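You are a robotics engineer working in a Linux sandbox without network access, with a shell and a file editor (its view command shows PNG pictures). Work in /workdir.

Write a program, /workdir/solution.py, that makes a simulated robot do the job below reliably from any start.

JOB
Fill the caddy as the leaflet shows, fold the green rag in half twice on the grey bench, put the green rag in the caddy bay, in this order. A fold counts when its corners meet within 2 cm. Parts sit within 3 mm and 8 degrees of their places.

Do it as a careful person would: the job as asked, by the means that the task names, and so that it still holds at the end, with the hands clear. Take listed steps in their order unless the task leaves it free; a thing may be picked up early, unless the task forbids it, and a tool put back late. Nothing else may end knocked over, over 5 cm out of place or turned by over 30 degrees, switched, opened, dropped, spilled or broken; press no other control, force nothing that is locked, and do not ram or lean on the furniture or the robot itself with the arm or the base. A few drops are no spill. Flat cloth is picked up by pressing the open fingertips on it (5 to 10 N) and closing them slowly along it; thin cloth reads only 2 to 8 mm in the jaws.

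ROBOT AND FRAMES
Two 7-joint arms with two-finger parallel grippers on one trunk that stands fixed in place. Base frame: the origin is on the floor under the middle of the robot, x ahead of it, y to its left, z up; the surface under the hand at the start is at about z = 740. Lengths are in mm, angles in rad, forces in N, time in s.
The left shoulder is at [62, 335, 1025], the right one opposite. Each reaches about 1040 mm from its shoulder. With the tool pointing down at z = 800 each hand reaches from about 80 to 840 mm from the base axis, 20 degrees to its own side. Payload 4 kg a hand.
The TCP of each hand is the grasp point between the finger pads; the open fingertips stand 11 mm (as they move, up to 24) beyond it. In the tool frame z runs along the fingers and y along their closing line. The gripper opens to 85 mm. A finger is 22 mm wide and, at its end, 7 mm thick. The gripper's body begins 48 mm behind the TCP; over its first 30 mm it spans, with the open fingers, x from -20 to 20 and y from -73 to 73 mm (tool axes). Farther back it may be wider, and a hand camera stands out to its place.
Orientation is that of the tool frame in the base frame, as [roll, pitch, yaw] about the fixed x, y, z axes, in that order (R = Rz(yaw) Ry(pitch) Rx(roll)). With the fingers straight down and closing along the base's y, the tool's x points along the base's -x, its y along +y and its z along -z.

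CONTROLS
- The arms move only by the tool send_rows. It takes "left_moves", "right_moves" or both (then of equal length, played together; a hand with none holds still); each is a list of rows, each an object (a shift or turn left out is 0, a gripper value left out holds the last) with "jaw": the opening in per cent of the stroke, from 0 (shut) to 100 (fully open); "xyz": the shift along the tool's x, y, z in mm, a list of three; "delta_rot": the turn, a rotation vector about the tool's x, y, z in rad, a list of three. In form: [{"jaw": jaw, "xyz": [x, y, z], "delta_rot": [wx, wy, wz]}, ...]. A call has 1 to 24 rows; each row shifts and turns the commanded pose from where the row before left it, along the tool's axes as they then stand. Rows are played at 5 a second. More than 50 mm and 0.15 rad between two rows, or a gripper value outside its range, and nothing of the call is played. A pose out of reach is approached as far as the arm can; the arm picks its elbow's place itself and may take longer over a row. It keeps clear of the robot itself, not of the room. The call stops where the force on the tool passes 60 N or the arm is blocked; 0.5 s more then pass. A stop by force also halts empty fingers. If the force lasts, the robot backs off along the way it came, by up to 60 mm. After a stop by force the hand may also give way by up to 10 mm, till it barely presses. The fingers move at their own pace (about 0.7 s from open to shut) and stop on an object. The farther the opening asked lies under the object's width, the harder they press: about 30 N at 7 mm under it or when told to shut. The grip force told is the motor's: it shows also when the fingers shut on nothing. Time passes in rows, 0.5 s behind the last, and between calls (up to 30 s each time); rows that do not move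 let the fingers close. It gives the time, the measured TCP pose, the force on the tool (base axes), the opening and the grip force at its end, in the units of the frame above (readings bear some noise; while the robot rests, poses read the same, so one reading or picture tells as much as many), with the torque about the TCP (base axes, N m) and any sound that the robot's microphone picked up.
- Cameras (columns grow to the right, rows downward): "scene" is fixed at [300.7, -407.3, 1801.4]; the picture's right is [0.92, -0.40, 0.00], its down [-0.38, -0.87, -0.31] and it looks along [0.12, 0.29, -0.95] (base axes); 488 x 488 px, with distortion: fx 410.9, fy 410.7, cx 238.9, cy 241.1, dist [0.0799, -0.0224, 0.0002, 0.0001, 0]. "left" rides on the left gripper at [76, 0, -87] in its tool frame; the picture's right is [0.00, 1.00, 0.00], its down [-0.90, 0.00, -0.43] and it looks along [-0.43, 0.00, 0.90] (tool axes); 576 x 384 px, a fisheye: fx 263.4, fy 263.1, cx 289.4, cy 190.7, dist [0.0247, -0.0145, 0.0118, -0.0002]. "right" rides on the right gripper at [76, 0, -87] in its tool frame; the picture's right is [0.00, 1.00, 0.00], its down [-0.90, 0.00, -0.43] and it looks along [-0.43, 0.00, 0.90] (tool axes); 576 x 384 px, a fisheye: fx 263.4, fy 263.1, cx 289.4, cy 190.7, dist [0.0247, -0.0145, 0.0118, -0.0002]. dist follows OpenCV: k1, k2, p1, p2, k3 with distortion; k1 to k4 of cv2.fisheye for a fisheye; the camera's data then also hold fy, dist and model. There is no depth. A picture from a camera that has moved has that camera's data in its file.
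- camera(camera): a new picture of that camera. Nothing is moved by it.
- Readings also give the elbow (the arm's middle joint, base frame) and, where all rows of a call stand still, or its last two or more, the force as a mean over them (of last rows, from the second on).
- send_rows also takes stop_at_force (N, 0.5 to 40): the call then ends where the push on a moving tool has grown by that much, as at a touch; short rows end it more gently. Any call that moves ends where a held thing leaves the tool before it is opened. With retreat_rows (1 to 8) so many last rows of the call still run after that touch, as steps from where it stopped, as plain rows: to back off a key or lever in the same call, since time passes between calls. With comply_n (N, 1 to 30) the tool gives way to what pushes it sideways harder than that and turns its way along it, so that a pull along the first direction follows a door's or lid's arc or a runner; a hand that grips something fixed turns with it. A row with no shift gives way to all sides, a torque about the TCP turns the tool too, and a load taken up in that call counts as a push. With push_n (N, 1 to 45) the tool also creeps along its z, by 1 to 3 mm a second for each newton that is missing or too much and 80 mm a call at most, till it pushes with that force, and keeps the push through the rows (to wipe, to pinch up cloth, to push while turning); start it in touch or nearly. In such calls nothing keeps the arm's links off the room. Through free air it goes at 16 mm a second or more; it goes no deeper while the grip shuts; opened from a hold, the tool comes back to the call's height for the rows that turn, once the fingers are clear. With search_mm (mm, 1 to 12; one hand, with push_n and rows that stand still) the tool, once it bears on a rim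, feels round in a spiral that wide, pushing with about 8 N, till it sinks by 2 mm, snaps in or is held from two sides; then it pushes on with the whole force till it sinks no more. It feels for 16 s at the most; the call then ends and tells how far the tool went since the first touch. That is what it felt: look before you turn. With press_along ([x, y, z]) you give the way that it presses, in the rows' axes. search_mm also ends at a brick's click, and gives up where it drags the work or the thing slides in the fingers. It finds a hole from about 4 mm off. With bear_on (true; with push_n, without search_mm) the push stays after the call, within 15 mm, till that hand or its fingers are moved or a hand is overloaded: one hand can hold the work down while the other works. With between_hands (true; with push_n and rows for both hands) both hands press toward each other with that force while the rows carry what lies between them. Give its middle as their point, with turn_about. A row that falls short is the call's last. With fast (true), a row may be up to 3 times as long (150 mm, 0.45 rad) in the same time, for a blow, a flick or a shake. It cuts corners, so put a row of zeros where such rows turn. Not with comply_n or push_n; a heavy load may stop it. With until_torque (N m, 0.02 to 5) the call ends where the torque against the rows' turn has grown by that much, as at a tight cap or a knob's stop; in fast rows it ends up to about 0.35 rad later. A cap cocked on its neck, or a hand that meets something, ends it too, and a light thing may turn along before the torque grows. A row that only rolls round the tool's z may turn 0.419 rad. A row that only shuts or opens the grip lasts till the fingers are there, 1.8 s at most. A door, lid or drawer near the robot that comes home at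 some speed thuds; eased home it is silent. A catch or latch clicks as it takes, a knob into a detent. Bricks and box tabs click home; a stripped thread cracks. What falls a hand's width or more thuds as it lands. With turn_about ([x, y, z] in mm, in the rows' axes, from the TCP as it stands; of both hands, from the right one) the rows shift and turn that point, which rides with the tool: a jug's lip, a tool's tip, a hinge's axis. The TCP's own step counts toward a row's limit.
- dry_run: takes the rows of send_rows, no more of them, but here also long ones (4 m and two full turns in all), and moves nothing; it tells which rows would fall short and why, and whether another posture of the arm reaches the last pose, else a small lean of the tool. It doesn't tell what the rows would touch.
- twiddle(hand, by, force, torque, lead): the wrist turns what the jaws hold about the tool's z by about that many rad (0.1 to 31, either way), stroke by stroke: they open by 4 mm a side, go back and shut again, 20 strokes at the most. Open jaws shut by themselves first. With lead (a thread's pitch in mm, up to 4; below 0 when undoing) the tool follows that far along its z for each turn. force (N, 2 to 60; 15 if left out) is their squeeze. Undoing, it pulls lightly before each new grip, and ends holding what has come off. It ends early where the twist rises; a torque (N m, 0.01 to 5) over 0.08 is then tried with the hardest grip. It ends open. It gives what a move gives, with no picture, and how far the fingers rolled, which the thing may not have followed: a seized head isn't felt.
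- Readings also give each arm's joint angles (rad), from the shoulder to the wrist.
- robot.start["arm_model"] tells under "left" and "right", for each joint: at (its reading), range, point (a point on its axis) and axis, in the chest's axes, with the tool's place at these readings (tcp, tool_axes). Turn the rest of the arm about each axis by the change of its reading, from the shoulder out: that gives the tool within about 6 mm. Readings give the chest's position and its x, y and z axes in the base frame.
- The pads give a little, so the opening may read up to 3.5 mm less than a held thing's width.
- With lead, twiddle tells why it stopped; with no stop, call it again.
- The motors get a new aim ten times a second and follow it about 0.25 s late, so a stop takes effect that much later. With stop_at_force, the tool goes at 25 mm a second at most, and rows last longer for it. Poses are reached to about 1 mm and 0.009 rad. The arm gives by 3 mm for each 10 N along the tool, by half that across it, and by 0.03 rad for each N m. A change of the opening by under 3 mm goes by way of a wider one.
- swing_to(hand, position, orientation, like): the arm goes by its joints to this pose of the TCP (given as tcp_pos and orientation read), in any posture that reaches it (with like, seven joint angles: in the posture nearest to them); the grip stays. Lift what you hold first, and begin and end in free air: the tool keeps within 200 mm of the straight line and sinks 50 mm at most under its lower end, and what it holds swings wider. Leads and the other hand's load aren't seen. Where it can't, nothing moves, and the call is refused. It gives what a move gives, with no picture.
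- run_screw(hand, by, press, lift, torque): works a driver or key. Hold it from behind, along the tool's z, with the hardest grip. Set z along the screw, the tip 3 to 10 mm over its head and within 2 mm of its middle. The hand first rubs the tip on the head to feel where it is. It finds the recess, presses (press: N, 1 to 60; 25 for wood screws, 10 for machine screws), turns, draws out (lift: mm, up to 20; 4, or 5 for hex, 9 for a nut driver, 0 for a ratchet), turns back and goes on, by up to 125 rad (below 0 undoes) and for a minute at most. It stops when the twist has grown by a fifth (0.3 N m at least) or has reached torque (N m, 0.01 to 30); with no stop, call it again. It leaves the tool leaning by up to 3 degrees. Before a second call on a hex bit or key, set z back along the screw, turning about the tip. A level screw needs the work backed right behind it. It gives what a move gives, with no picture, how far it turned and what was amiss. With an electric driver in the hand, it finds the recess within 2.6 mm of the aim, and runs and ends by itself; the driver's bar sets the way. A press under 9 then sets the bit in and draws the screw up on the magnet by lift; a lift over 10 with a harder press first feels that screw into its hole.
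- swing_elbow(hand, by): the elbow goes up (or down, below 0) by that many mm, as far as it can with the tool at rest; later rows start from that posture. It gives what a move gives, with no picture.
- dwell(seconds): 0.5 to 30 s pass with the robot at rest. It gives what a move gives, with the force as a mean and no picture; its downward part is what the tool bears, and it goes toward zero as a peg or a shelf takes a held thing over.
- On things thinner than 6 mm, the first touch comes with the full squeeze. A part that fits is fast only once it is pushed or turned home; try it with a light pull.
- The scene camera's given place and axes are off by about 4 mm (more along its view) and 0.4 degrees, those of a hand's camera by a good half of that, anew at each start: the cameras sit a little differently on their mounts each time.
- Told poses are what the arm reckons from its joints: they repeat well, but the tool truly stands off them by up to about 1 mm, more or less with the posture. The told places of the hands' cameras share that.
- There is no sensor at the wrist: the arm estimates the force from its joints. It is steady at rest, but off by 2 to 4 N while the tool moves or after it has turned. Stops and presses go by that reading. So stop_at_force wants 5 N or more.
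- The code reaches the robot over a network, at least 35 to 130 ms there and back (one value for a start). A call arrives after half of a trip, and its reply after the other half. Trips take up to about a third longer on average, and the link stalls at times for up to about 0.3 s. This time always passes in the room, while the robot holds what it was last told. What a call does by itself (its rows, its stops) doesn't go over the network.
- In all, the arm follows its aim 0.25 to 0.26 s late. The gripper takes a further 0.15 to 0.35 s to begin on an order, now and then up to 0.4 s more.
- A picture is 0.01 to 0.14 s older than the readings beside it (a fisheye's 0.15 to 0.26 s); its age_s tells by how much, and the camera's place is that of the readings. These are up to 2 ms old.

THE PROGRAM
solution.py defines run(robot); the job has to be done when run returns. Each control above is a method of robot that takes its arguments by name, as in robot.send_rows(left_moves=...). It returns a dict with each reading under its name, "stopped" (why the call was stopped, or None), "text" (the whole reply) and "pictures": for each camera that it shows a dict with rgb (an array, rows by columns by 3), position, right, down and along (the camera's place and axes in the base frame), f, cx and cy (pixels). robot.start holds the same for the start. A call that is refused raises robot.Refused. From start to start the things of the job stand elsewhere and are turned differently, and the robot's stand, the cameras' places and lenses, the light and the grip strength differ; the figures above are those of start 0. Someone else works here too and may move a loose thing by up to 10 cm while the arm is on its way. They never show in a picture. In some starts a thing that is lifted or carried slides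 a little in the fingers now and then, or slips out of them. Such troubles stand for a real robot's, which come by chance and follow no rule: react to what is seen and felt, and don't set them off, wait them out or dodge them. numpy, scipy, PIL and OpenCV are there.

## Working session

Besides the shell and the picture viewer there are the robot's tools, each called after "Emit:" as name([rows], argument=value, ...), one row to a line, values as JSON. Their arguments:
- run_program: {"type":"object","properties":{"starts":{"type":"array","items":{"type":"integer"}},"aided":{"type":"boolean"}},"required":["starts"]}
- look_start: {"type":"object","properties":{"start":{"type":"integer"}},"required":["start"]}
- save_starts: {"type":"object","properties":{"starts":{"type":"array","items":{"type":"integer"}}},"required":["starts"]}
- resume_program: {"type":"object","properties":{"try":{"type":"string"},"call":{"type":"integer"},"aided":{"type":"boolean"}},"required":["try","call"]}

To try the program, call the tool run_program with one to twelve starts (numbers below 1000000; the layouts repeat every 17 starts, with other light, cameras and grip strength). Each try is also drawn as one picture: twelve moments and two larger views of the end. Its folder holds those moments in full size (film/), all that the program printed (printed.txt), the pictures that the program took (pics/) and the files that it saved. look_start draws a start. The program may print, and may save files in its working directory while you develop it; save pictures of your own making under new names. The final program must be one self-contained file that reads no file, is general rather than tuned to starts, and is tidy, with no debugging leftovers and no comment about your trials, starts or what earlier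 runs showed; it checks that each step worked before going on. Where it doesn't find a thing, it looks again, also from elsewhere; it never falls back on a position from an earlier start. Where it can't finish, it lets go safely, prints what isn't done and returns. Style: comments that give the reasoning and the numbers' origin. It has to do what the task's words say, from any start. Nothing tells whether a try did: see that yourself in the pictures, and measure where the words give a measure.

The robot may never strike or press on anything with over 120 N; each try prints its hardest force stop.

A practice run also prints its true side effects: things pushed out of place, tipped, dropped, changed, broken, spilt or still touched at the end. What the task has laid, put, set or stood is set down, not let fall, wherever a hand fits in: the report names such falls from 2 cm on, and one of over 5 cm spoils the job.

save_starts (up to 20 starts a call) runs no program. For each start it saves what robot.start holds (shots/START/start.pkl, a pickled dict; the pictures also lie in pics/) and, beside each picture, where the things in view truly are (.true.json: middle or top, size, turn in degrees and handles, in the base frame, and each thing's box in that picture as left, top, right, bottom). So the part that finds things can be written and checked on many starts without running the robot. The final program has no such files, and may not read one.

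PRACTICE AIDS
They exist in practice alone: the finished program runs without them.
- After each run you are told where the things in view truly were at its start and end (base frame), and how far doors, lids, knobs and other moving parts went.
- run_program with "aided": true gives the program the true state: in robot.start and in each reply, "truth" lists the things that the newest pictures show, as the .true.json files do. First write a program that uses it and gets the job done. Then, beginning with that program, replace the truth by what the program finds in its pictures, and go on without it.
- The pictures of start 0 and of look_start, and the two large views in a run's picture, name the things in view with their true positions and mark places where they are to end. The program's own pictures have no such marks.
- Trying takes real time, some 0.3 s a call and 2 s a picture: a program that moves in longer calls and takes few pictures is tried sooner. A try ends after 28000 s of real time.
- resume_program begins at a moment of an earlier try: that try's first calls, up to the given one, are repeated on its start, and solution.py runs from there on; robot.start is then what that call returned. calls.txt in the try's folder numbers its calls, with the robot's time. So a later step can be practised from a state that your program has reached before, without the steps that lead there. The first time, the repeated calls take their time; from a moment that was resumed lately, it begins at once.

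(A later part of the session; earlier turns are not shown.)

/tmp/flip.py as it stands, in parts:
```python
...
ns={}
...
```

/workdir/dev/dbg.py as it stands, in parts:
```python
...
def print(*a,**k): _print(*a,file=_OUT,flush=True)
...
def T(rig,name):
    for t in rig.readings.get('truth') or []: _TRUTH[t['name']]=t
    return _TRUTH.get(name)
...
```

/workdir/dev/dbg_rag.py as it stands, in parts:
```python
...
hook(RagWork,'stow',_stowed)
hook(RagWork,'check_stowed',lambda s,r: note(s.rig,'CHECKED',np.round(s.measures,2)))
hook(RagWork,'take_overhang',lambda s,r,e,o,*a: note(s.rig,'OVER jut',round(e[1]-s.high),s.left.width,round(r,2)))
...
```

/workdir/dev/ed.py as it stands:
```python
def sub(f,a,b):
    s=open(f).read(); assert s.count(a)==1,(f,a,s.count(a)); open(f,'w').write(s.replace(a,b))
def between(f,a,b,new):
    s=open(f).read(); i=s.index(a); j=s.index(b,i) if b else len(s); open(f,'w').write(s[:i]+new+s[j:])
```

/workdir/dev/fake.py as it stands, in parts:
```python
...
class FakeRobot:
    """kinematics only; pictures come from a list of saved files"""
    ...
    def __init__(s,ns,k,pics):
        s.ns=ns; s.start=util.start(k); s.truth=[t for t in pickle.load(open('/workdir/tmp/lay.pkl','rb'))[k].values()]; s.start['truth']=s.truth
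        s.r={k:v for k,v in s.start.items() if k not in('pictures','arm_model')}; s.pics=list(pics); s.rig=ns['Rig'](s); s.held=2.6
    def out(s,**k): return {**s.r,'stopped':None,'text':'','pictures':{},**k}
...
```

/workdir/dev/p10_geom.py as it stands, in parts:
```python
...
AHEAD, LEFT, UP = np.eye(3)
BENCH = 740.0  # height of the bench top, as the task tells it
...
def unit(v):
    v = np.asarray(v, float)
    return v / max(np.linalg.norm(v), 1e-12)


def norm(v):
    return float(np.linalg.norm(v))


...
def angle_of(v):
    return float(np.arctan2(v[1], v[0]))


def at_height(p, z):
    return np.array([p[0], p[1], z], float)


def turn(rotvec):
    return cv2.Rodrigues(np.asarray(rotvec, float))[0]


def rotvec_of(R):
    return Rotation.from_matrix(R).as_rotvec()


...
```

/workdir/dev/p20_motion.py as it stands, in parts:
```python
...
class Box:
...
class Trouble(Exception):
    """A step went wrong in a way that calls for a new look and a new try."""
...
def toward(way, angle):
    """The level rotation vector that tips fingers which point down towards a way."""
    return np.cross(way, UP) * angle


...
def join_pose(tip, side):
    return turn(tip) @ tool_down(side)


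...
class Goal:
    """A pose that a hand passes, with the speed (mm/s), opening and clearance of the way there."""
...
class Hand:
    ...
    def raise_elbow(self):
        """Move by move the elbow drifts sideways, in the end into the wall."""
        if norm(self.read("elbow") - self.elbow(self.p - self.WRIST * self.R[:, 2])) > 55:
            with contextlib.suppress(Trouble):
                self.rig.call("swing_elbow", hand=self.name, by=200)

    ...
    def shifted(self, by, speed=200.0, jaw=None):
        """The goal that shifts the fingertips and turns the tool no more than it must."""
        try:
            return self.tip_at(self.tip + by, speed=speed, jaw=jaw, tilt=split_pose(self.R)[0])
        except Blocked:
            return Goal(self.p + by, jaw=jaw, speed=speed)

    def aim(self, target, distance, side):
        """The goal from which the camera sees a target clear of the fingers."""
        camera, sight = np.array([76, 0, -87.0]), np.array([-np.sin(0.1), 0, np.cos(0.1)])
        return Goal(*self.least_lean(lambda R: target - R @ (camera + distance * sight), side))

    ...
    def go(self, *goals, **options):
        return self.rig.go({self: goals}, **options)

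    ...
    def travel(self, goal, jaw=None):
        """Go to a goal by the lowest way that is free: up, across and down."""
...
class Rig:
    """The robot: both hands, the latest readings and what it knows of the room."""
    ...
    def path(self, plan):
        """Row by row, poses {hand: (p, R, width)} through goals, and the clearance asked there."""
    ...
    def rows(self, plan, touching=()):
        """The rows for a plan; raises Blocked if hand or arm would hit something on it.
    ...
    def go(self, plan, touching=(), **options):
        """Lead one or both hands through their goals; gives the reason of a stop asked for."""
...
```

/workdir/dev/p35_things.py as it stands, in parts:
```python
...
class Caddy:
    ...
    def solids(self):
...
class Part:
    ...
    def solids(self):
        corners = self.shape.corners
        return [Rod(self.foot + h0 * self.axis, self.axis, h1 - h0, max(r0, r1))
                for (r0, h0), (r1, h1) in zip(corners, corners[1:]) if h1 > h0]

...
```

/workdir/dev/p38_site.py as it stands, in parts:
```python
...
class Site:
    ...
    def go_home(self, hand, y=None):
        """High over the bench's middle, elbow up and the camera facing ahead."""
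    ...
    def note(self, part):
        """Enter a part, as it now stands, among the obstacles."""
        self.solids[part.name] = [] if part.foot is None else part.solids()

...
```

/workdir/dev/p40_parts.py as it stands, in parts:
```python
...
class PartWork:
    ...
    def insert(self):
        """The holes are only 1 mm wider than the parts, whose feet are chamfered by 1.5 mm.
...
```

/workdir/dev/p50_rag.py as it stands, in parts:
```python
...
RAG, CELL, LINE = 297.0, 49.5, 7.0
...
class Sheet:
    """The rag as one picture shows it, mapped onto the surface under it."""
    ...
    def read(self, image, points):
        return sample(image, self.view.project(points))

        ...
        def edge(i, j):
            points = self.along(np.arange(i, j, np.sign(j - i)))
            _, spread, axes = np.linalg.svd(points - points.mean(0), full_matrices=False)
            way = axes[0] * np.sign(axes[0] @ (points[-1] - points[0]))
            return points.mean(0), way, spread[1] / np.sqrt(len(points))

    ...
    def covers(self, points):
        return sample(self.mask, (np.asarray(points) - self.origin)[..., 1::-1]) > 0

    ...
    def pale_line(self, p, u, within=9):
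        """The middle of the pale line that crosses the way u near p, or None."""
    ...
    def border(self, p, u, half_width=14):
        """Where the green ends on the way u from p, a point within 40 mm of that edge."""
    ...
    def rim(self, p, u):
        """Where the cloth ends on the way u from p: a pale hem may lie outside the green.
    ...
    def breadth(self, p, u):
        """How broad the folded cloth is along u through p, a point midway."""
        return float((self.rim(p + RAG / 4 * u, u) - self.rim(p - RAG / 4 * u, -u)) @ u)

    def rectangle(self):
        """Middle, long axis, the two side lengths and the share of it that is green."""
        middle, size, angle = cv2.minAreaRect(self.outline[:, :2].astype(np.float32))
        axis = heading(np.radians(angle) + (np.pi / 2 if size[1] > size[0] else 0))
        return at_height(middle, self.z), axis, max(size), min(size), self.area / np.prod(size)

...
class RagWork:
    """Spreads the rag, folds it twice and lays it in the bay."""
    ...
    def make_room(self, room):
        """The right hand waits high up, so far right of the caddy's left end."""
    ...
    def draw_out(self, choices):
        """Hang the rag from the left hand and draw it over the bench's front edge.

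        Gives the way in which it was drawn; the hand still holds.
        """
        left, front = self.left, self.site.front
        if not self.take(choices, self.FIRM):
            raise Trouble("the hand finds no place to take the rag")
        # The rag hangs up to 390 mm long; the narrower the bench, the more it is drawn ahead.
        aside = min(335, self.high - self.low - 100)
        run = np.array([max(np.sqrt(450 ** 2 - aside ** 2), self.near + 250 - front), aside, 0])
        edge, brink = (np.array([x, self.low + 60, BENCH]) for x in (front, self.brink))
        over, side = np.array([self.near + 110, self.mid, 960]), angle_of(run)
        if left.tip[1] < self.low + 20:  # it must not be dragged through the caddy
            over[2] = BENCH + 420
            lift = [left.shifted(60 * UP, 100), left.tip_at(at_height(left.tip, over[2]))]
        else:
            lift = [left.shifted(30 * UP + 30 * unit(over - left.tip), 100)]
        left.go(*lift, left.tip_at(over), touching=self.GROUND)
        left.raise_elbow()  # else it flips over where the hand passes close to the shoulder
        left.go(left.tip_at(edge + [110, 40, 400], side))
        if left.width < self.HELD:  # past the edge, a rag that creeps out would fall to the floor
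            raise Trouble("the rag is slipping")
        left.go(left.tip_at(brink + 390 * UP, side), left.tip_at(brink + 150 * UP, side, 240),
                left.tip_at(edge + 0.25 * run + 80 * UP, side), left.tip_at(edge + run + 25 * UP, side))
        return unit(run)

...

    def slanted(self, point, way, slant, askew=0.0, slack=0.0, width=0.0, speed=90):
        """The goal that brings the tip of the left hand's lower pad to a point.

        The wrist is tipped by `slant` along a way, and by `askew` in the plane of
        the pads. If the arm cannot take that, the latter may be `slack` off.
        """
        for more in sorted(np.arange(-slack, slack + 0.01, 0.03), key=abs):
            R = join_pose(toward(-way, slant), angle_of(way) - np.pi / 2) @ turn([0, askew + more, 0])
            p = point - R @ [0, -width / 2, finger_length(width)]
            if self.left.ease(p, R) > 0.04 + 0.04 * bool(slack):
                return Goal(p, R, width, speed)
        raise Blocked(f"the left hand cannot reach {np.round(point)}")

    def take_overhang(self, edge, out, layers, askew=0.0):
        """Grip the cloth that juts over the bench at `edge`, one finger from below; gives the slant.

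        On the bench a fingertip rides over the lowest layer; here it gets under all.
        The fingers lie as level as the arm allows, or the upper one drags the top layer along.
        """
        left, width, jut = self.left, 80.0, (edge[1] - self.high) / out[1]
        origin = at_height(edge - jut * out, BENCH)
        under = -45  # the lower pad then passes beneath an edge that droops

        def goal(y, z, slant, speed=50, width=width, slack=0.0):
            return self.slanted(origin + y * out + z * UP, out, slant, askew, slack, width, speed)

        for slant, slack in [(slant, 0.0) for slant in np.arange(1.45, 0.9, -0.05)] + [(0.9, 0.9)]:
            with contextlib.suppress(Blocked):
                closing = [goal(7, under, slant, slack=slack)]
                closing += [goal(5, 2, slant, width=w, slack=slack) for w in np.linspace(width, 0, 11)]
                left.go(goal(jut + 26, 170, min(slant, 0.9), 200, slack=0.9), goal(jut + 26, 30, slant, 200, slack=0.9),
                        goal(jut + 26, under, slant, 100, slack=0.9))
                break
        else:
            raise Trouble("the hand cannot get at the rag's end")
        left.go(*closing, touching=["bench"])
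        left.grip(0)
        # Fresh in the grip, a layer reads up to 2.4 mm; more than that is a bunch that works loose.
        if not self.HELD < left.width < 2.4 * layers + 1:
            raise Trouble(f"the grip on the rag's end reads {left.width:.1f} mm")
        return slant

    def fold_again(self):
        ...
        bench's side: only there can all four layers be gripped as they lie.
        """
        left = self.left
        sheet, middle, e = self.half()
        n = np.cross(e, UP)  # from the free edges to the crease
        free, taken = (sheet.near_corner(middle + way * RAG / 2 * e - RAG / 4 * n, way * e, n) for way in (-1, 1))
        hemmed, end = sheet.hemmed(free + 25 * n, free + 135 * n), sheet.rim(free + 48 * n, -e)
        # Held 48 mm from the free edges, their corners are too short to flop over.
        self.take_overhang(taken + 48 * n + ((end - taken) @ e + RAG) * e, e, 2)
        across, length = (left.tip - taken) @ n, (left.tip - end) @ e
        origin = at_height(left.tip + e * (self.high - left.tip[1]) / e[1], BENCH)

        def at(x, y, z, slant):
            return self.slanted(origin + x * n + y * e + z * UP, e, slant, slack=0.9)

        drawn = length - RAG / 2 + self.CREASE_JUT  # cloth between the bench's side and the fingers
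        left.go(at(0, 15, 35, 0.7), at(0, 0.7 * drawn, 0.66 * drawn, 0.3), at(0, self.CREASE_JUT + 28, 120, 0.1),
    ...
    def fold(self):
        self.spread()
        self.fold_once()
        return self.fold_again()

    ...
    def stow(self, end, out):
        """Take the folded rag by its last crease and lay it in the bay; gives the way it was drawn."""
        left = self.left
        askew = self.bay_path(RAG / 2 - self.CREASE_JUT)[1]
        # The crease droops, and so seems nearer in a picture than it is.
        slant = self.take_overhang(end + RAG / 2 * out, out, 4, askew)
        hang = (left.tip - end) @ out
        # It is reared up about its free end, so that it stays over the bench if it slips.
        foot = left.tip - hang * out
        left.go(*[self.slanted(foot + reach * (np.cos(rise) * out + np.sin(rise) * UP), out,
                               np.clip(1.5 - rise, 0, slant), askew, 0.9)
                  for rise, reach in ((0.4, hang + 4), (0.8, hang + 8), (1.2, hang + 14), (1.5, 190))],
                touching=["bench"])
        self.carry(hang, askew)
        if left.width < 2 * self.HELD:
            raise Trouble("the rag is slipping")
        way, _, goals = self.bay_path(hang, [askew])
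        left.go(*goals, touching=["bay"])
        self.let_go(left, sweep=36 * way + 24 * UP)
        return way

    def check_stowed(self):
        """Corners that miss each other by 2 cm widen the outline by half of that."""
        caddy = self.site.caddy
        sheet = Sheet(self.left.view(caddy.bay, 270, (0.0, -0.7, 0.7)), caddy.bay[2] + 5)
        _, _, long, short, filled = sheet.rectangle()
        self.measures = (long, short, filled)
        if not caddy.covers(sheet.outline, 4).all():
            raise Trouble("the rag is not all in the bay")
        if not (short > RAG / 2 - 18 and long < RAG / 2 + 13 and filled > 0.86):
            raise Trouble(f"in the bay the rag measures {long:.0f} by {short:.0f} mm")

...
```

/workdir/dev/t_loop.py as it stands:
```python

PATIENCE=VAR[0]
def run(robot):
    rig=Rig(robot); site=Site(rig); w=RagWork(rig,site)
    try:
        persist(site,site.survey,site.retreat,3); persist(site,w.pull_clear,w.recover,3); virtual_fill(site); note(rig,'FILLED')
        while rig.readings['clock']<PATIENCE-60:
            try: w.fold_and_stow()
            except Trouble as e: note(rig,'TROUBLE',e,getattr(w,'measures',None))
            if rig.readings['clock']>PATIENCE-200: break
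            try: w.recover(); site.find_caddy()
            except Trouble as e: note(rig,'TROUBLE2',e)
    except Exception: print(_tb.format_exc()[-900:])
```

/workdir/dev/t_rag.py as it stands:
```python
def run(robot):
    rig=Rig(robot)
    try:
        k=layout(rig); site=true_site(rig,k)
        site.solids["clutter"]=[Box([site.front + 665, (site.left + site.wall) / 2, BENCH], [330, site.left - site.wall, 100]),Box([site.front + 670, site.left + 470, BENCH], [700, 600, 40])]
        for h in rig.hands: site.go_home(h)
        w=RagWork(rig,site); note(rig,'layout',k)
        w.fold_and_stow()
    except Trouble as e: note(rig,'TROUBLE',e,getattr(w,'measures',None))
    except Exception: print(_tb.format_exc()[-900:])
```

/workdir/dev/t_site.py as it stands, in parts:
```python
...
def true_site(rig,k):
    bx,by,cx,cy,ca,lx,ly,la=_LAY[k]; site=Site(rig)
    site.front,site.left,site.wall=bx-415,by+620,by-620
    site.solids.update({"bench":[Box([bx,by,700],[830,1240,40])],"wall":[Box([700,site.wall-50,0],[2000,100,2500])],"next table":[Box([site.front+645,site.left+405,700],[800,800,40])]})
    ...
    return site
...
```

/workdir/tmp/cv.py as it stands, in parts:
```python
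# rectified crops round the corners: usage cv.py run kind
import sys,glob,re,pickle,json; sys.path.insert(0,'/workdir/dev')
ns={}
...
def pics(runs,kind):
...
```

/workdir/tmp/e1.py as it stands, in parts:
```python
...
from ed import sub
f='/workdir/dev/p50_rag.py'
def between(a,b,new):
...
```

```bash
cd /workdir/dev; cat > /tmp/e2.py <<'EOF'
import sys; sys.path.insert(0,'/workdir/dev')
from ed import *
f='/workdir/dev/p50_rag.py'
sub(f,"askew=0.0, slack=0.0, width=0.0, speed=90):","askew=0.0, slack=0.0, jaw=None, speed=90):")
sub(f,'''        for more in sorted(np.arange(-slack''','''        width = jaw or 0.0
        for more in sorted(np.arange(-slack''')
sub(f,"return Goal(p, R, width, speed)","return Goal(p, R, jaw, speed)")
between(f,'        left, width, jut = self.left, 80.0','        left.go(*closing','''        left, jut = self.left, (edge[1] - self.high) / out[1]
        origin = at_height(edge + (11 * np.sin(askew) - jut) * out, BENCH)  # a pad is 22 mm wide
        under = -45  # the lower pad then passes beneath an edge that droops

        def goal(y, z, slant, slack, speed=50, jaw=80):
            return self.slanted(origin + y * out + z * UP, out, slant, askew, slack, jaw, speed)

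        for slant, slack in [(slant, 0.0) for slant in np.arange(1.45, 0.9, -0.05)] + [(0.9, 0.9)]:
            with contextlib.suppress(Blocked):
                approach = [goal(jut + 24, 170, 0.9, 0.9, 200), goal(jut + 24, 30, slant, 0.9, 200),
                            goal(jut + 24, under, slant, 0.9, 100)]
                closing = [goal(7, under, slant, slack)]
                closing += [goal(5, 2, slant, slack, jaw=jaw) for jaw in np.linspace(80, 0, 11)]
                self.rig.rows({left: approach + closing}, ["bench"])
                left.go(*approach)
                break
        else:
            raise Trouble("the hand cannot get at the rag's end")
''')
sub(f,"self.take_overhang(taken + 48 * n + ((end - taken) @ e + RAG) * e, e, 2)","self.take_overhang(end + RAG * e, e, 2)")
EOF
python3 /tmp/e2.py; grep -h "OVER" /workdir/runs/060*/out.txt /workdir/runs/059*/out.txt | awk '{print $6":"$7}' | tr '\n' ' '
cat > /tmp/ck.py <<'EOF'
exec(open('/workdir/tmp/cv.py').read().split("if __name__")[0])
def measure(sheet,way):
    middle,axis,long,short,filled=sheet.rectangle()
    e=max((axis,-axis,np.cross(axis,UP),-np.cross(axis,UP)),key=lambda u:u@way); n=np.cross(e,UP)
    end=sheet.rim(middle-RAG/4*e-48*n,-e)
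    line=sheet.pale_line(end+56*e,e,16)
    L=[sheet.breadth(middle+x*n,e) for x in (-48,0,48)]
    B=[sheet.breadth(middle+y*e,n) for y in (-50,-30,0,40)]
    side=sheet.rim(middle-RAG/4*n-40*e,-n); l2=sheet.pale_line(side+56*n,n,16)
    return e,n,(np.nan if line is None else (line-end)@e),(np.nan if l2 is None else (l2-side)@n),np.round(L),np.round(B),round(long),round(short),round(filled,2)
if __name__=='__main__':
  for kind in sys.argv[2:]:
    for name,view,c,t in pics(sys.argv[1].split(','),kind):
        try:
            sheet=Sheet(view,BENCH+(11 if kind=='STOWED' else 5)); m=sheet.middle; u=unit((m-c.mean(0))*[1,1,0]); way=turn(UP*np.pi/4)@u
            e,n,a,b,L,B,*rest=measure(sheet,way)
        except Trouble as x: print(name,x); continue
        o=np.argsort(c[:,2]); d=np.linalg.norm(c[:,None,:2]-c[None,:,:2],axis=2).max(); q=c[o]-c[o[-1]]
        print(f'{name:16s} {d:4.0f} e',str((q@e).round().astype(int)[:3]).ljust(14),'n',str((q@n).round().astype(int)[:3]).ljust(14),f'| {a:4.0f} {b:4.0f}',L.astype(int),B.astype(int),*rest)
EOF
cd /workdir; export OMP_NUM_THREADS=1; python3 /tmp/ck.py 059,060 STOWED off
```

```text
22:2.8 50:6.5 25:3.1 36:6.8 26:3.1 52:16.0 24:3.6 39:12.0 29:2.8 41:8.0 11:3.2 49:4.8 25:2.4 40:4.4 25:2.9 39:6.1 27:3.3 40:3.5 30:3.6 42:9.1 25:3.1 44:6.8 28:13.3 33:4.4 27:2.7 63:7.5 29:2.8 67:8.5 : : : 29:3.5 55:7.7 126.83926391601562,:np.float64(0.7820200685607147)) 28:3.2 61:8.0 131.067138671875,:np.float64(0.8181439655295569)) 131.067138671875,:np.float64(0.8181439655295569)) 27:3.2 63:8.0 28:2.7 58:6.7 134.91159057617188,:np.float64(0.8317149132634422)) 27:3.1 61:5.2 129.07150268554688,:np.float64(0.8395612589250008)) 129.07150268554688,:np.float64(0.8395612589250008)) : : 26:3.3 67:8.5 148.11656188964844,:np.float64(0.809234997326884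)) 148.11656188964844,:np.float64(0.809234997326884)) : : 27:3.1 59:7.6 109.28073120117188,:np.float64(0.7897236431859255)) 109.28073120117188,:np.float64(0.7897236431859255)) 109.28073120117188,:np.float64(0.7897236431859255)) 109.28073120117188,:np.float64(0.7897236431859255)) 31:2.9 50:8.1 32:3.0 41:5.9 059_start34/51     16 e [ 3  1 -6]     n [ 3 14  0]     |   44   42 [133 122 117] [143 137 137 141] 150 141 0.87
059_start37/49     13 e [ 5 11  2]     n [-3 -6 -3]     |   44   56 [132 129 136] [146 146 146 138] 157 141 0.91
059_start43/48 the rag's edge is not where its outline is
059_start43/59     12 e [  2   0 -10]  n [5 2 4]        |   44   43 [117 102 118] [133 133 135 134] 154 131 0.82
059_start44/52     22 e [-4 11 17]     n [ 0  0 -3]     |   45   43 [138 132 133] [138 138 140 142] 150 143 0.93
059_start45/44     10 e [ 8  5 -2]     n [-1 -6  0]     |   44   43 [112 103 109] [139 138 137 120] 145 135 0.83
059_start45/59     27 e [-8 19 17]     n [ 1  2 -2]     |   43   44 [115 101 114] [137 138 139 136] 151 129 0.84
059_start47/55     23 e [-16   6   7]  n [2 8 2]        |   56   42 [142 108 121] [137 142 139 136] 150 148 0.81
059_start48/55 the rag's edge is not where its outline is
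059_start49/55      9 e [-5 -1 -5]     n [-5 -9 -3]     |   48   56 [140 133 129] [146 145 146 147] 154 145 0.92
059_start50/48     21 e [-17 -20 -17]  n [5 8 4]        |   64   44 [142 135 139] [145 143 137 135] 148 146 0.92
060_start51/30     18 e [ 7 -5 -6]     n [12  8  0]     |   43   44 [137 132 135] [137 135 129 139] 147 145 0.9
060_start53/28     38 e [ -2 -23 -27]  n [34  6  5]     |   68   45 [144 135 143] [134 133 130 126] 155 145 0.88
060_start56/27 the rag's edge is not where its outline is
060_start57/22     13 e [  0  -2 -10]  n [ 7 12  2]     |   44   43 [136 134 136] [140 137 136 135] 149 145 0.91
060_start57/37     32 e [32 16  0]     n [ 0 -2  0]     |   43   43 [132 127 135] [136 138 136 129] 143 141 0.92
060_start61/26     55 e [ 1  0 26]     n [ 13  28 -20]  |   63   55 [143 143 145] [174 174 154 147] 166 152 0.89
060_start64/31     28 e [ 6 19 20]     n [ 11  11 -13]  |   62  nan [138 129 136] [133 148 144 136] 154 148 0.89
060_start65/34     45 e [-35 -38 -43]  n [18 19 14]     |  nan  nan [146 143 135] [136 154 149 139] 162 152 0.87
060_start67/23     13 e [ 6 -2 -4]     n [ 4  5 -5]     |   44   44 [136 135 137] [144 144 141 137] 149 143 0.95
060_start67/39     33 e [-3 20 -6]     n [ 4 22  2]     |   47   43 [144 141 140] [139 138 139 137] 150 146 0.96
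060_start72/26     21 e [-12 -20 -21]  n [-2  3 -1]     |   62   44 [165 145 143] [136 132 129 140] 157 146 0.92
059_start34/49     21 e [  6   0 -13]  n [-7  0  2]     |   61   42 [118 112 110] [137 142 140 145] 147 103 0.89
059_start37/47 the rag's edge is not where its outline is
059_start43/46     22 e [ 1 -7 12]     n [-10  -2 -13]  |   51   56 [114 107 100] [130 145 144 148] 149 113 0.89
059_start43/57 the rag's edge is not where its outline is
059_start44/50 the rag's edge is not where its outline is
059_start45/42 the rag's edge is not where its outline is
059_start45/57     24 e [-12   1  11]  n [ -4  -3 -12]  |   62   54 [122 119 111] [142 147 143 147] 141 115 0.87
059_start47/53 the rag's edge is not where its outline is
059_start48/53     17 e [-4 -1 -8]     n [ -6 -12   4]  |   51   56 [109 104  96] [133 144 144 149] 150 111 0.87
059_start49/53     16 e [-11  -4  -6]  n [ -8 -15   0]  |   52   60 [128 122 120] [150 148 147 150] 154 130 0.87
059_start50/46     27 e [-17 -23  -8]  n [-2 13 -9]     |   56   48 [129 127 122] [145 141 140 143] 147 132 0.92
060_start51/28      8 e [-2 -1 -4]     n [ 5 -2 -3]     |   54   52 [131 125 119] [143 144 144 148] 148 123 0.88
060_start53/26     16 e [ -4 -10   6]  n [-3 -5 -7]     |   52   56 [135 131 125] [145 143 143 146] 148 137 0.92
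060_start54/19     17 e [-14  -4 -17]  n [6 1 4]        |   61   41 [131 128 123] [148 146 144 144] 149 129 0.88
060_start56/25      8 e [-2  1 -2]     n [ 2 -5 -4]     |   45   55 [130 127 128] [145 144 143 146] 148 131 0.93
060_start57/20     14 e [-2 -6  5]     n [ 8 -2  7]     |   54   53 [140 138 141] [150 151 148 148] 150 135 0.93
060_start57/35     33 e [24 13 -3]     n [-13  -7   5]  |   52   62 [138 132 125] [140 144 146 148] 151 132 0.89
060_start61/24     15 e [-9 -3 -7]     n [12  9  3]     |   50   44 [126 126 130] [152 150 148 146] 155 129 0.92
060_start64/29     16 e [ 2  0 -7]     n [15 10  1]     |   58   43 [137 138 140] [155 154 152 149] 156 135 0.91
060_start65/32     14 e [-14 -11  -5]  n [ 1 -3 -3]     |   58   42 [130 130 129] [143 143 143 144] 147 132 0.92
060_start67/21     17 e [-4 -1 -1]     n [ 8  3 -9]     |   52   46 [131 133 138] [154 153 147 146] 155 132 0.9
060_start67/37      9 e [ 7  2 -1]     n [-2 -5 -4]     |   46   46 [130 131 132] [143 144 144 147] 145 133 0.95
060_start72/24     22 e [ -7  -2 -15]  n [ 2 -1 16]     |   57   55 [140 132 135] [155 151 146 146] 149 142 0.89
```

```bash
cd /workdir/dev; cat > /tmp/e3.py <<'EOF'
import sys; sys.path.insert(0,'/workdir/dev')
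from ed import *
f='/workdir/dev/p50_rag.py'
between(f,'    def check_stowed(self',None,'''    def check_stowed(self, way):
        """See that the rag lies flat in the bay and that no layer stands out from under the top one."""
        caddy, n = self.site.caddy, np.cross(way, UP)
        sheet = Sheet(self.left.view(caddy.bay, 270, (0.0, -0.7, 0.7)), caddy.bay[2] + 5)
        middle, _, long, short, filled = sheet.rectangle()
        self.measures = (long, short, filled)
        if not caddy.covers(sheet.outline, 4).all():
            raise Trouble("the rag is not all in the bay")
        if not (short > RAG / 2 - 18 and long < RAG / 2 + 13 and filled > 0.86):
            raise Trouble(f"in the bay the rag measures {long:.0f} by {short:.0f} mm")
        end = sheet.border(middle - RAG / 4 * way - 48 * n, -way)
        line = sheet.pale_line(end + 54 * way, way, 14)
        lengthwise = np.inf if line is None else (line - end) @ way - (CELL - LINE / 2)
        sideways = max(sheet.breadth(middle - y * way, n) for y in (30, 50)) - (RAG / 2 - LINE)
        self.measures += (lengthwise, sideways)
        if np.hypot(max(lengthwise, 0), max(sideways, 0)) > 16:  # a pale hem may hide 4 mm more
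            raise Trouble("in the bay the rag's corners do not meet")

    def fold_and_stow(self):
        self.check_stowed(self.stow(*self.fold()))
''')
sub('/workdir/dev/dbg_rag.py',"lambda s,r: note(s.rig,'CHECKED'","lambda s,r,w: note(s.rig,'CHECKED'")
EOF
python3 /tmp/e3.py
cat > /tmp/bl2.py <<'EOF'
exec(open('/tmp/flip.py').read().split("if __name__=='__main__':\n  for d,L,a,b")[0])
exec(open('/workdir/dev/fake.py').read().split("def go(k")[0])
import util
for k,l in enumerate(ns['_LAY']):
    rb=FakeRobot(ns,k,[]); rb.held=3.0; rig=Rig(rb); site=true_site(rig,k); w=RagWork(rig,site); left=w.left
    site.solids["clutter"]=[Box([site.front + 665, (site.left + site.wall) / 2, BENCH], [330, site.left - site.wall, 100]),Box([site.front + 670, site.left + 470, BENCH], [700, 600, 40])]
    for h in rig.hands: site.go_home(h)
    w.make_room(600); F,H=site.front,site.left; out=[]
    site.track_caddy=lambda v: True; left.look=lambda: None
    used=[]; old=w.slanted
    def sl(point,way,slant,askew=0,*a,**k):
        g=old(point,way,slant,askew,*a,**k); R0=join_pose(toward(-way,slant),angle_of(way)-np.pi/2); used.append((round(float(slant),2),round(float(rotvec_of(R0.T@g.R)[1]),2))); return g
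    w.slanted=sl
    try:
        left.travel(left.aim(np.array([F+130,H-100,BENCH]),300,0.0),jaw=60)
        s=w.take_overhang(np.array([F+103,H+24,BENCH]),LEFT,2); out.append(f'first {s:.2f}')
        left.go(*[w.slanted(np.array([F+103,H+y,BENCH+z]),LEFT,t,slack=0.9) for y,z,t in ((15,35,.7),(110,105,.3),(61,120,.1),(33,120,0),(-40,100,-.3),(-90,62,-.8),(-115,17,-.9))],touching=['bench']); out.append([u[1] for u in used[-7:]])
        left.go(left.shifted(100*UP)); left.travel(left.aim(np.array([F+130,H-50,BENCH]),280,0.0),jaw=60)
        oc=w.carry; w.carry=lambda h,a:(out.append(('askew',a,used[-5:])),oc(h,a))
        way=w.stow(np.array([F+128,H-110,BENCH]),LEFT); out.append(way.round(1)[:2])
    except Trouble as e: out.append(('TROUBLE',e))
    print(k,F,H,*out)
EOF
export OMP_NUM_THREADS=1; time python3 /tmp/bl2.py
```

```text
0 310 600 first 1.10 [0.0, 0.0, 0.0, 0.0, 0.0, 0.0, 0.0] ('askew', 0.2, [(1.2, 0.2), (1.1, 0.2), (0.7, 0.2), (0.3, 0.2), (0.0, 0.2)]) [ 1. -0.]
1 360 550 first 1.15 [0.0, 0.0, 0.0, 0.0, 0.0, 0.0, 0.0] ('askew', 0.2, [(1.3, 0.2), (1.1, 0.2), (0.7, 0.2), (0.3, 0.2), (0.0, 0.2)]) [ 1. -0.]
2 360 550 first 1.15 [0.0, 0.0, 0.0, 0.0, 0.0, 0.0, 0.0] ('askew', 0.2, [(1.3, 0.2), (1.1, 0.2), (0.7, 0.2), (0.3, 0.2), (0.0, 0.2)]) [1. 0.]
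3 260 450 first 1.45 [0.0, 0.0, 0.0, 0.0, 0.0, 0.0, 0.0] ('askew', 0.2, [(1.45, 0.2), (1.1, 0.2), (0.7, 0.2), (0.3, 0.2), (0.0, 0.2)]) [1. 0.]
4 210 600 first 1.20 [0.0, 0.0, 0.0, 0.0, 0.0, -0.18, -0.12] ('askew', 0.2, [(1.3, 0.2), (1.1, 0.2), (0.7, 0.2), (0.3, 0.2), (0.0, 0.2)]) [ 1. -0.]
5 360 450 first 1.45 [0.0, 0.0, 0.0, 0.0, 0.0, 0.0, 0.0] ('askew', 0.2, [(1.45, 0.2), (1.1, 0.2), (0.7, 0.2), (0.3, 0.2), (0.0, 0.2)]) [ 1. -0.]
6 360 550 first 1.15 [0.0, 0.0, 0.0, 0.0, 0.0, 0.0, 0.0] ('askew', 0.2, [(1.3, 0.2), (1.1, 0.2), (0.7, 0.2), (0.3, 0.2), (0.0, 0.2)]) [ 1. -0.]
7 310 500 first 1.35 [0.0, 0.0, 0.0, 0.0, 0.0, 0.0, 0.0] ('askew', 0.2, [(1.45, 0.2), (1.1, 0.2), (0.7, 0.2), (0.3, 0.2), (0.0, 0.2)]) [ 1. -0.]
8 360 500 first 1.30 [0.0, 0.0, 0.0, 0.0, 0.0, 0.0, 0.0] ('askew', 0.2, [(1.45, 0.2), (1.1, 0.2), (0.7, 0.2), (0.3, 0.2), (0.0, 0.2)]) [ 1. -0.]
9 310 500 first 1.35 [0.0, 0.0, 0.0, 0.0, 0.0, 0.0, 0.0] ('askew', 0.2, [(1.45, 0.2), (1.1, 0.2), (0.7, 0.2), (0.3, 0.2), (0.0, 0.2)]) [1. 0.]
10 260 400 first 1.45 [0.0, 0.0, 0.0, 0.0, 0.0, 0.0, 0.0] ('askew', 0.2, [(1.45, 0.2), (1.1, 0.2), (0.7, 0.2), (0.3, 0.2), (0.0, 0.2)]) [1. 0.]
11 360 500 first 1.30 [0.0, 0.0, 0.0, 0.0, 0.0, 0.0, 0.0] ('askew', 0.2, [(1.45, 0.2), (1.1, 0.2), (0.7, 0.2), (0.3, 0.2), (0.0, 0.2)]) [ 1. -0.]
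12 310 550 first 1.25 [0.0, 0.0, 0.0, 0.0, 0.0, 0.0, 0.0] ('askew', 0.2, [(1.35, 0.2), (1.1, 0.2), (0.7, 0.2), (0.3, 0.2), (0.0, 0.2)]) [ 1. -0.]
13 210 550 first 1.35 [0.0, 0.0, 0.0, 0.0, -0.06, -0.12, -0.03] ('askew', 0.2, [(1.45, 0.2), (1.1, 0.2), (0.7, 0.2), (0.3, 0.2), (0.0, 0.2)]) [1. 0.]
14 360 450 first 1.45 [0.0, 0.0, 0.0, 0.0, 0.0, 0.0, 0.0] ('askew', 0.2, [(1.45, 0.2), (1.1, 0.2), (0.7, 0.2), (0.3, 0.2), (0.0, 0.2)]) [ 1. -0.]
15 360 550 first 1.15 [0.0, 0.0, 0.0, 0.0, 0.0, 0.0, 0.0] ('askew', 0.3, [(1.4, 0.3), (1.1, 0.3), (0.7, 0.3), (0.3, 0.3), (0.0, 0.3)]) [-0. -1.]
16 360 500 first 1.30 [0.0, 0.0, 0.0, 0.0, 0.0, 0.0, 0.0] ('askew', 0.2, [(1.45, 0.2), (1.1, 0.2), (0.7, 0.2), (0.3, 0.2), (0.0, 0.2)]) [ 1. -0.]
real	0m26.316s
user	0m25.208s
sys	0m0.099s
```

```bash
cd /workdir/dev; python3 - <<'EOF'
from ed import *
sub('p50_rag.py','''        for slant, slack in [(slant, 0.0) for''','''        left.raise_elbow()
        for slant, slack in [(slant, 0.0) for''')
EOF
export OMP_NUM_THREADS=1
sed 's/raise Trouble("the second fold.s corners do not meet")/note(self.rig,"F2 REJECT")/' p50_rag.py > p50_test.py; ./var.sh "[720]" p30_sight.py p35_things.py p38_site.py p40_parts.py p50_test.py p60_run.py dbg_rag.py t_site.py t_rag.py; python3 fake.py 10 055_start10/v008 055_start10/v009 055_start10/v010 055_start10/v011 055_start10/v012; sed -i 's/s.held=2.6/s.held=3.0/' fake.py;  python3 fake.py 10 055_start10/v008 055_start10/v009 055_start10/v010 055_start10/v011 055_start10/v012 | tail -5; ./var.sh "[720]" p30_sight.py p35_things.py p38_site.py p40_parts.py p50_test.py p60_run.py dbg_rag.py t_site.py t_loop.py
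```

```text
[5 v0 t=13] layout 10
[14 v1 t=27] pinch 6.5 L w2.6 c1@79 R w2.6 c0@81
[14 v1 t=27] FOLD1 1.6 [149, 145, -75, -75]
[18 v1 t=39] laid span 247 open 0.88 2.6 2.6
[20 v1 t=41] F1 [224, 220]
[24 v2 t=50] HALF top-bottom [[-5, 6], [1, 4]] z [1, -8, -4, 3] [289. 145.]
[27 v2 t=59] OVER jut 28 2.6 1.45
[31 v3 t=67] held 2.6 fixed-moved [-3, -152, -134] max 156 x [1, 2, 1, -4] y [-79, 77, 75, -74] z [1, 133, 139, 3]
[33 v3 t=69] off fixed-moved [-3, -152, -134] max 156 x [1, 2, 1, -4] y [-79, 77, 75, -74] z [1, 133, 139, 3]
[36 v4 t=72] F2 (np.float64(18.49999999999997), 145.5) top 767.0
[39 v4 t=82] OVER jut 51 2.6 1.45
[43 v5 t=91] BAY 104 0.2 2.6 max 16 
[43 v5 t=91] TROUBLE the rag is slipping (np.float64(18.49999999999997), 145.5)

[39 v4 t=82] OVER jut 51 3.0 1.45
[43 v5 t=91] BAY 104 0.2 3.0 max 16 
[46 v5 t=97] STOWED max 16 x [2, -1, 1, -2] y [-7, 9, -2, -1] z [1, 7, 6, 4] centre [-102.8  640.9   -5. ] None 0.24
[49 v6 t=101] TROUBLE the rag is not all in the bay (141.74154663085938, 120.7244644165039, np.float64(0.907333878621637))
```

```bash
cd /workdir/dev; sed -i 's/if left.width < 2 \* self.HELD:/if left.width < self.FIRM:/' p50_rag.py; sed 's/raise Trouble("the second fold.s corners do not meet")/note(self.rig,"F2 REJECT")/' p50_rag.py > p50_test.py; ./var.sh "[720]" p30_sight.py p35_things.py p38_site.py p40_parts.py p50_test.py p60_run.py dbg_rag.py t_site.py t_loop.py; grep -c FIRM ../solution.py
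```

```text
3
```

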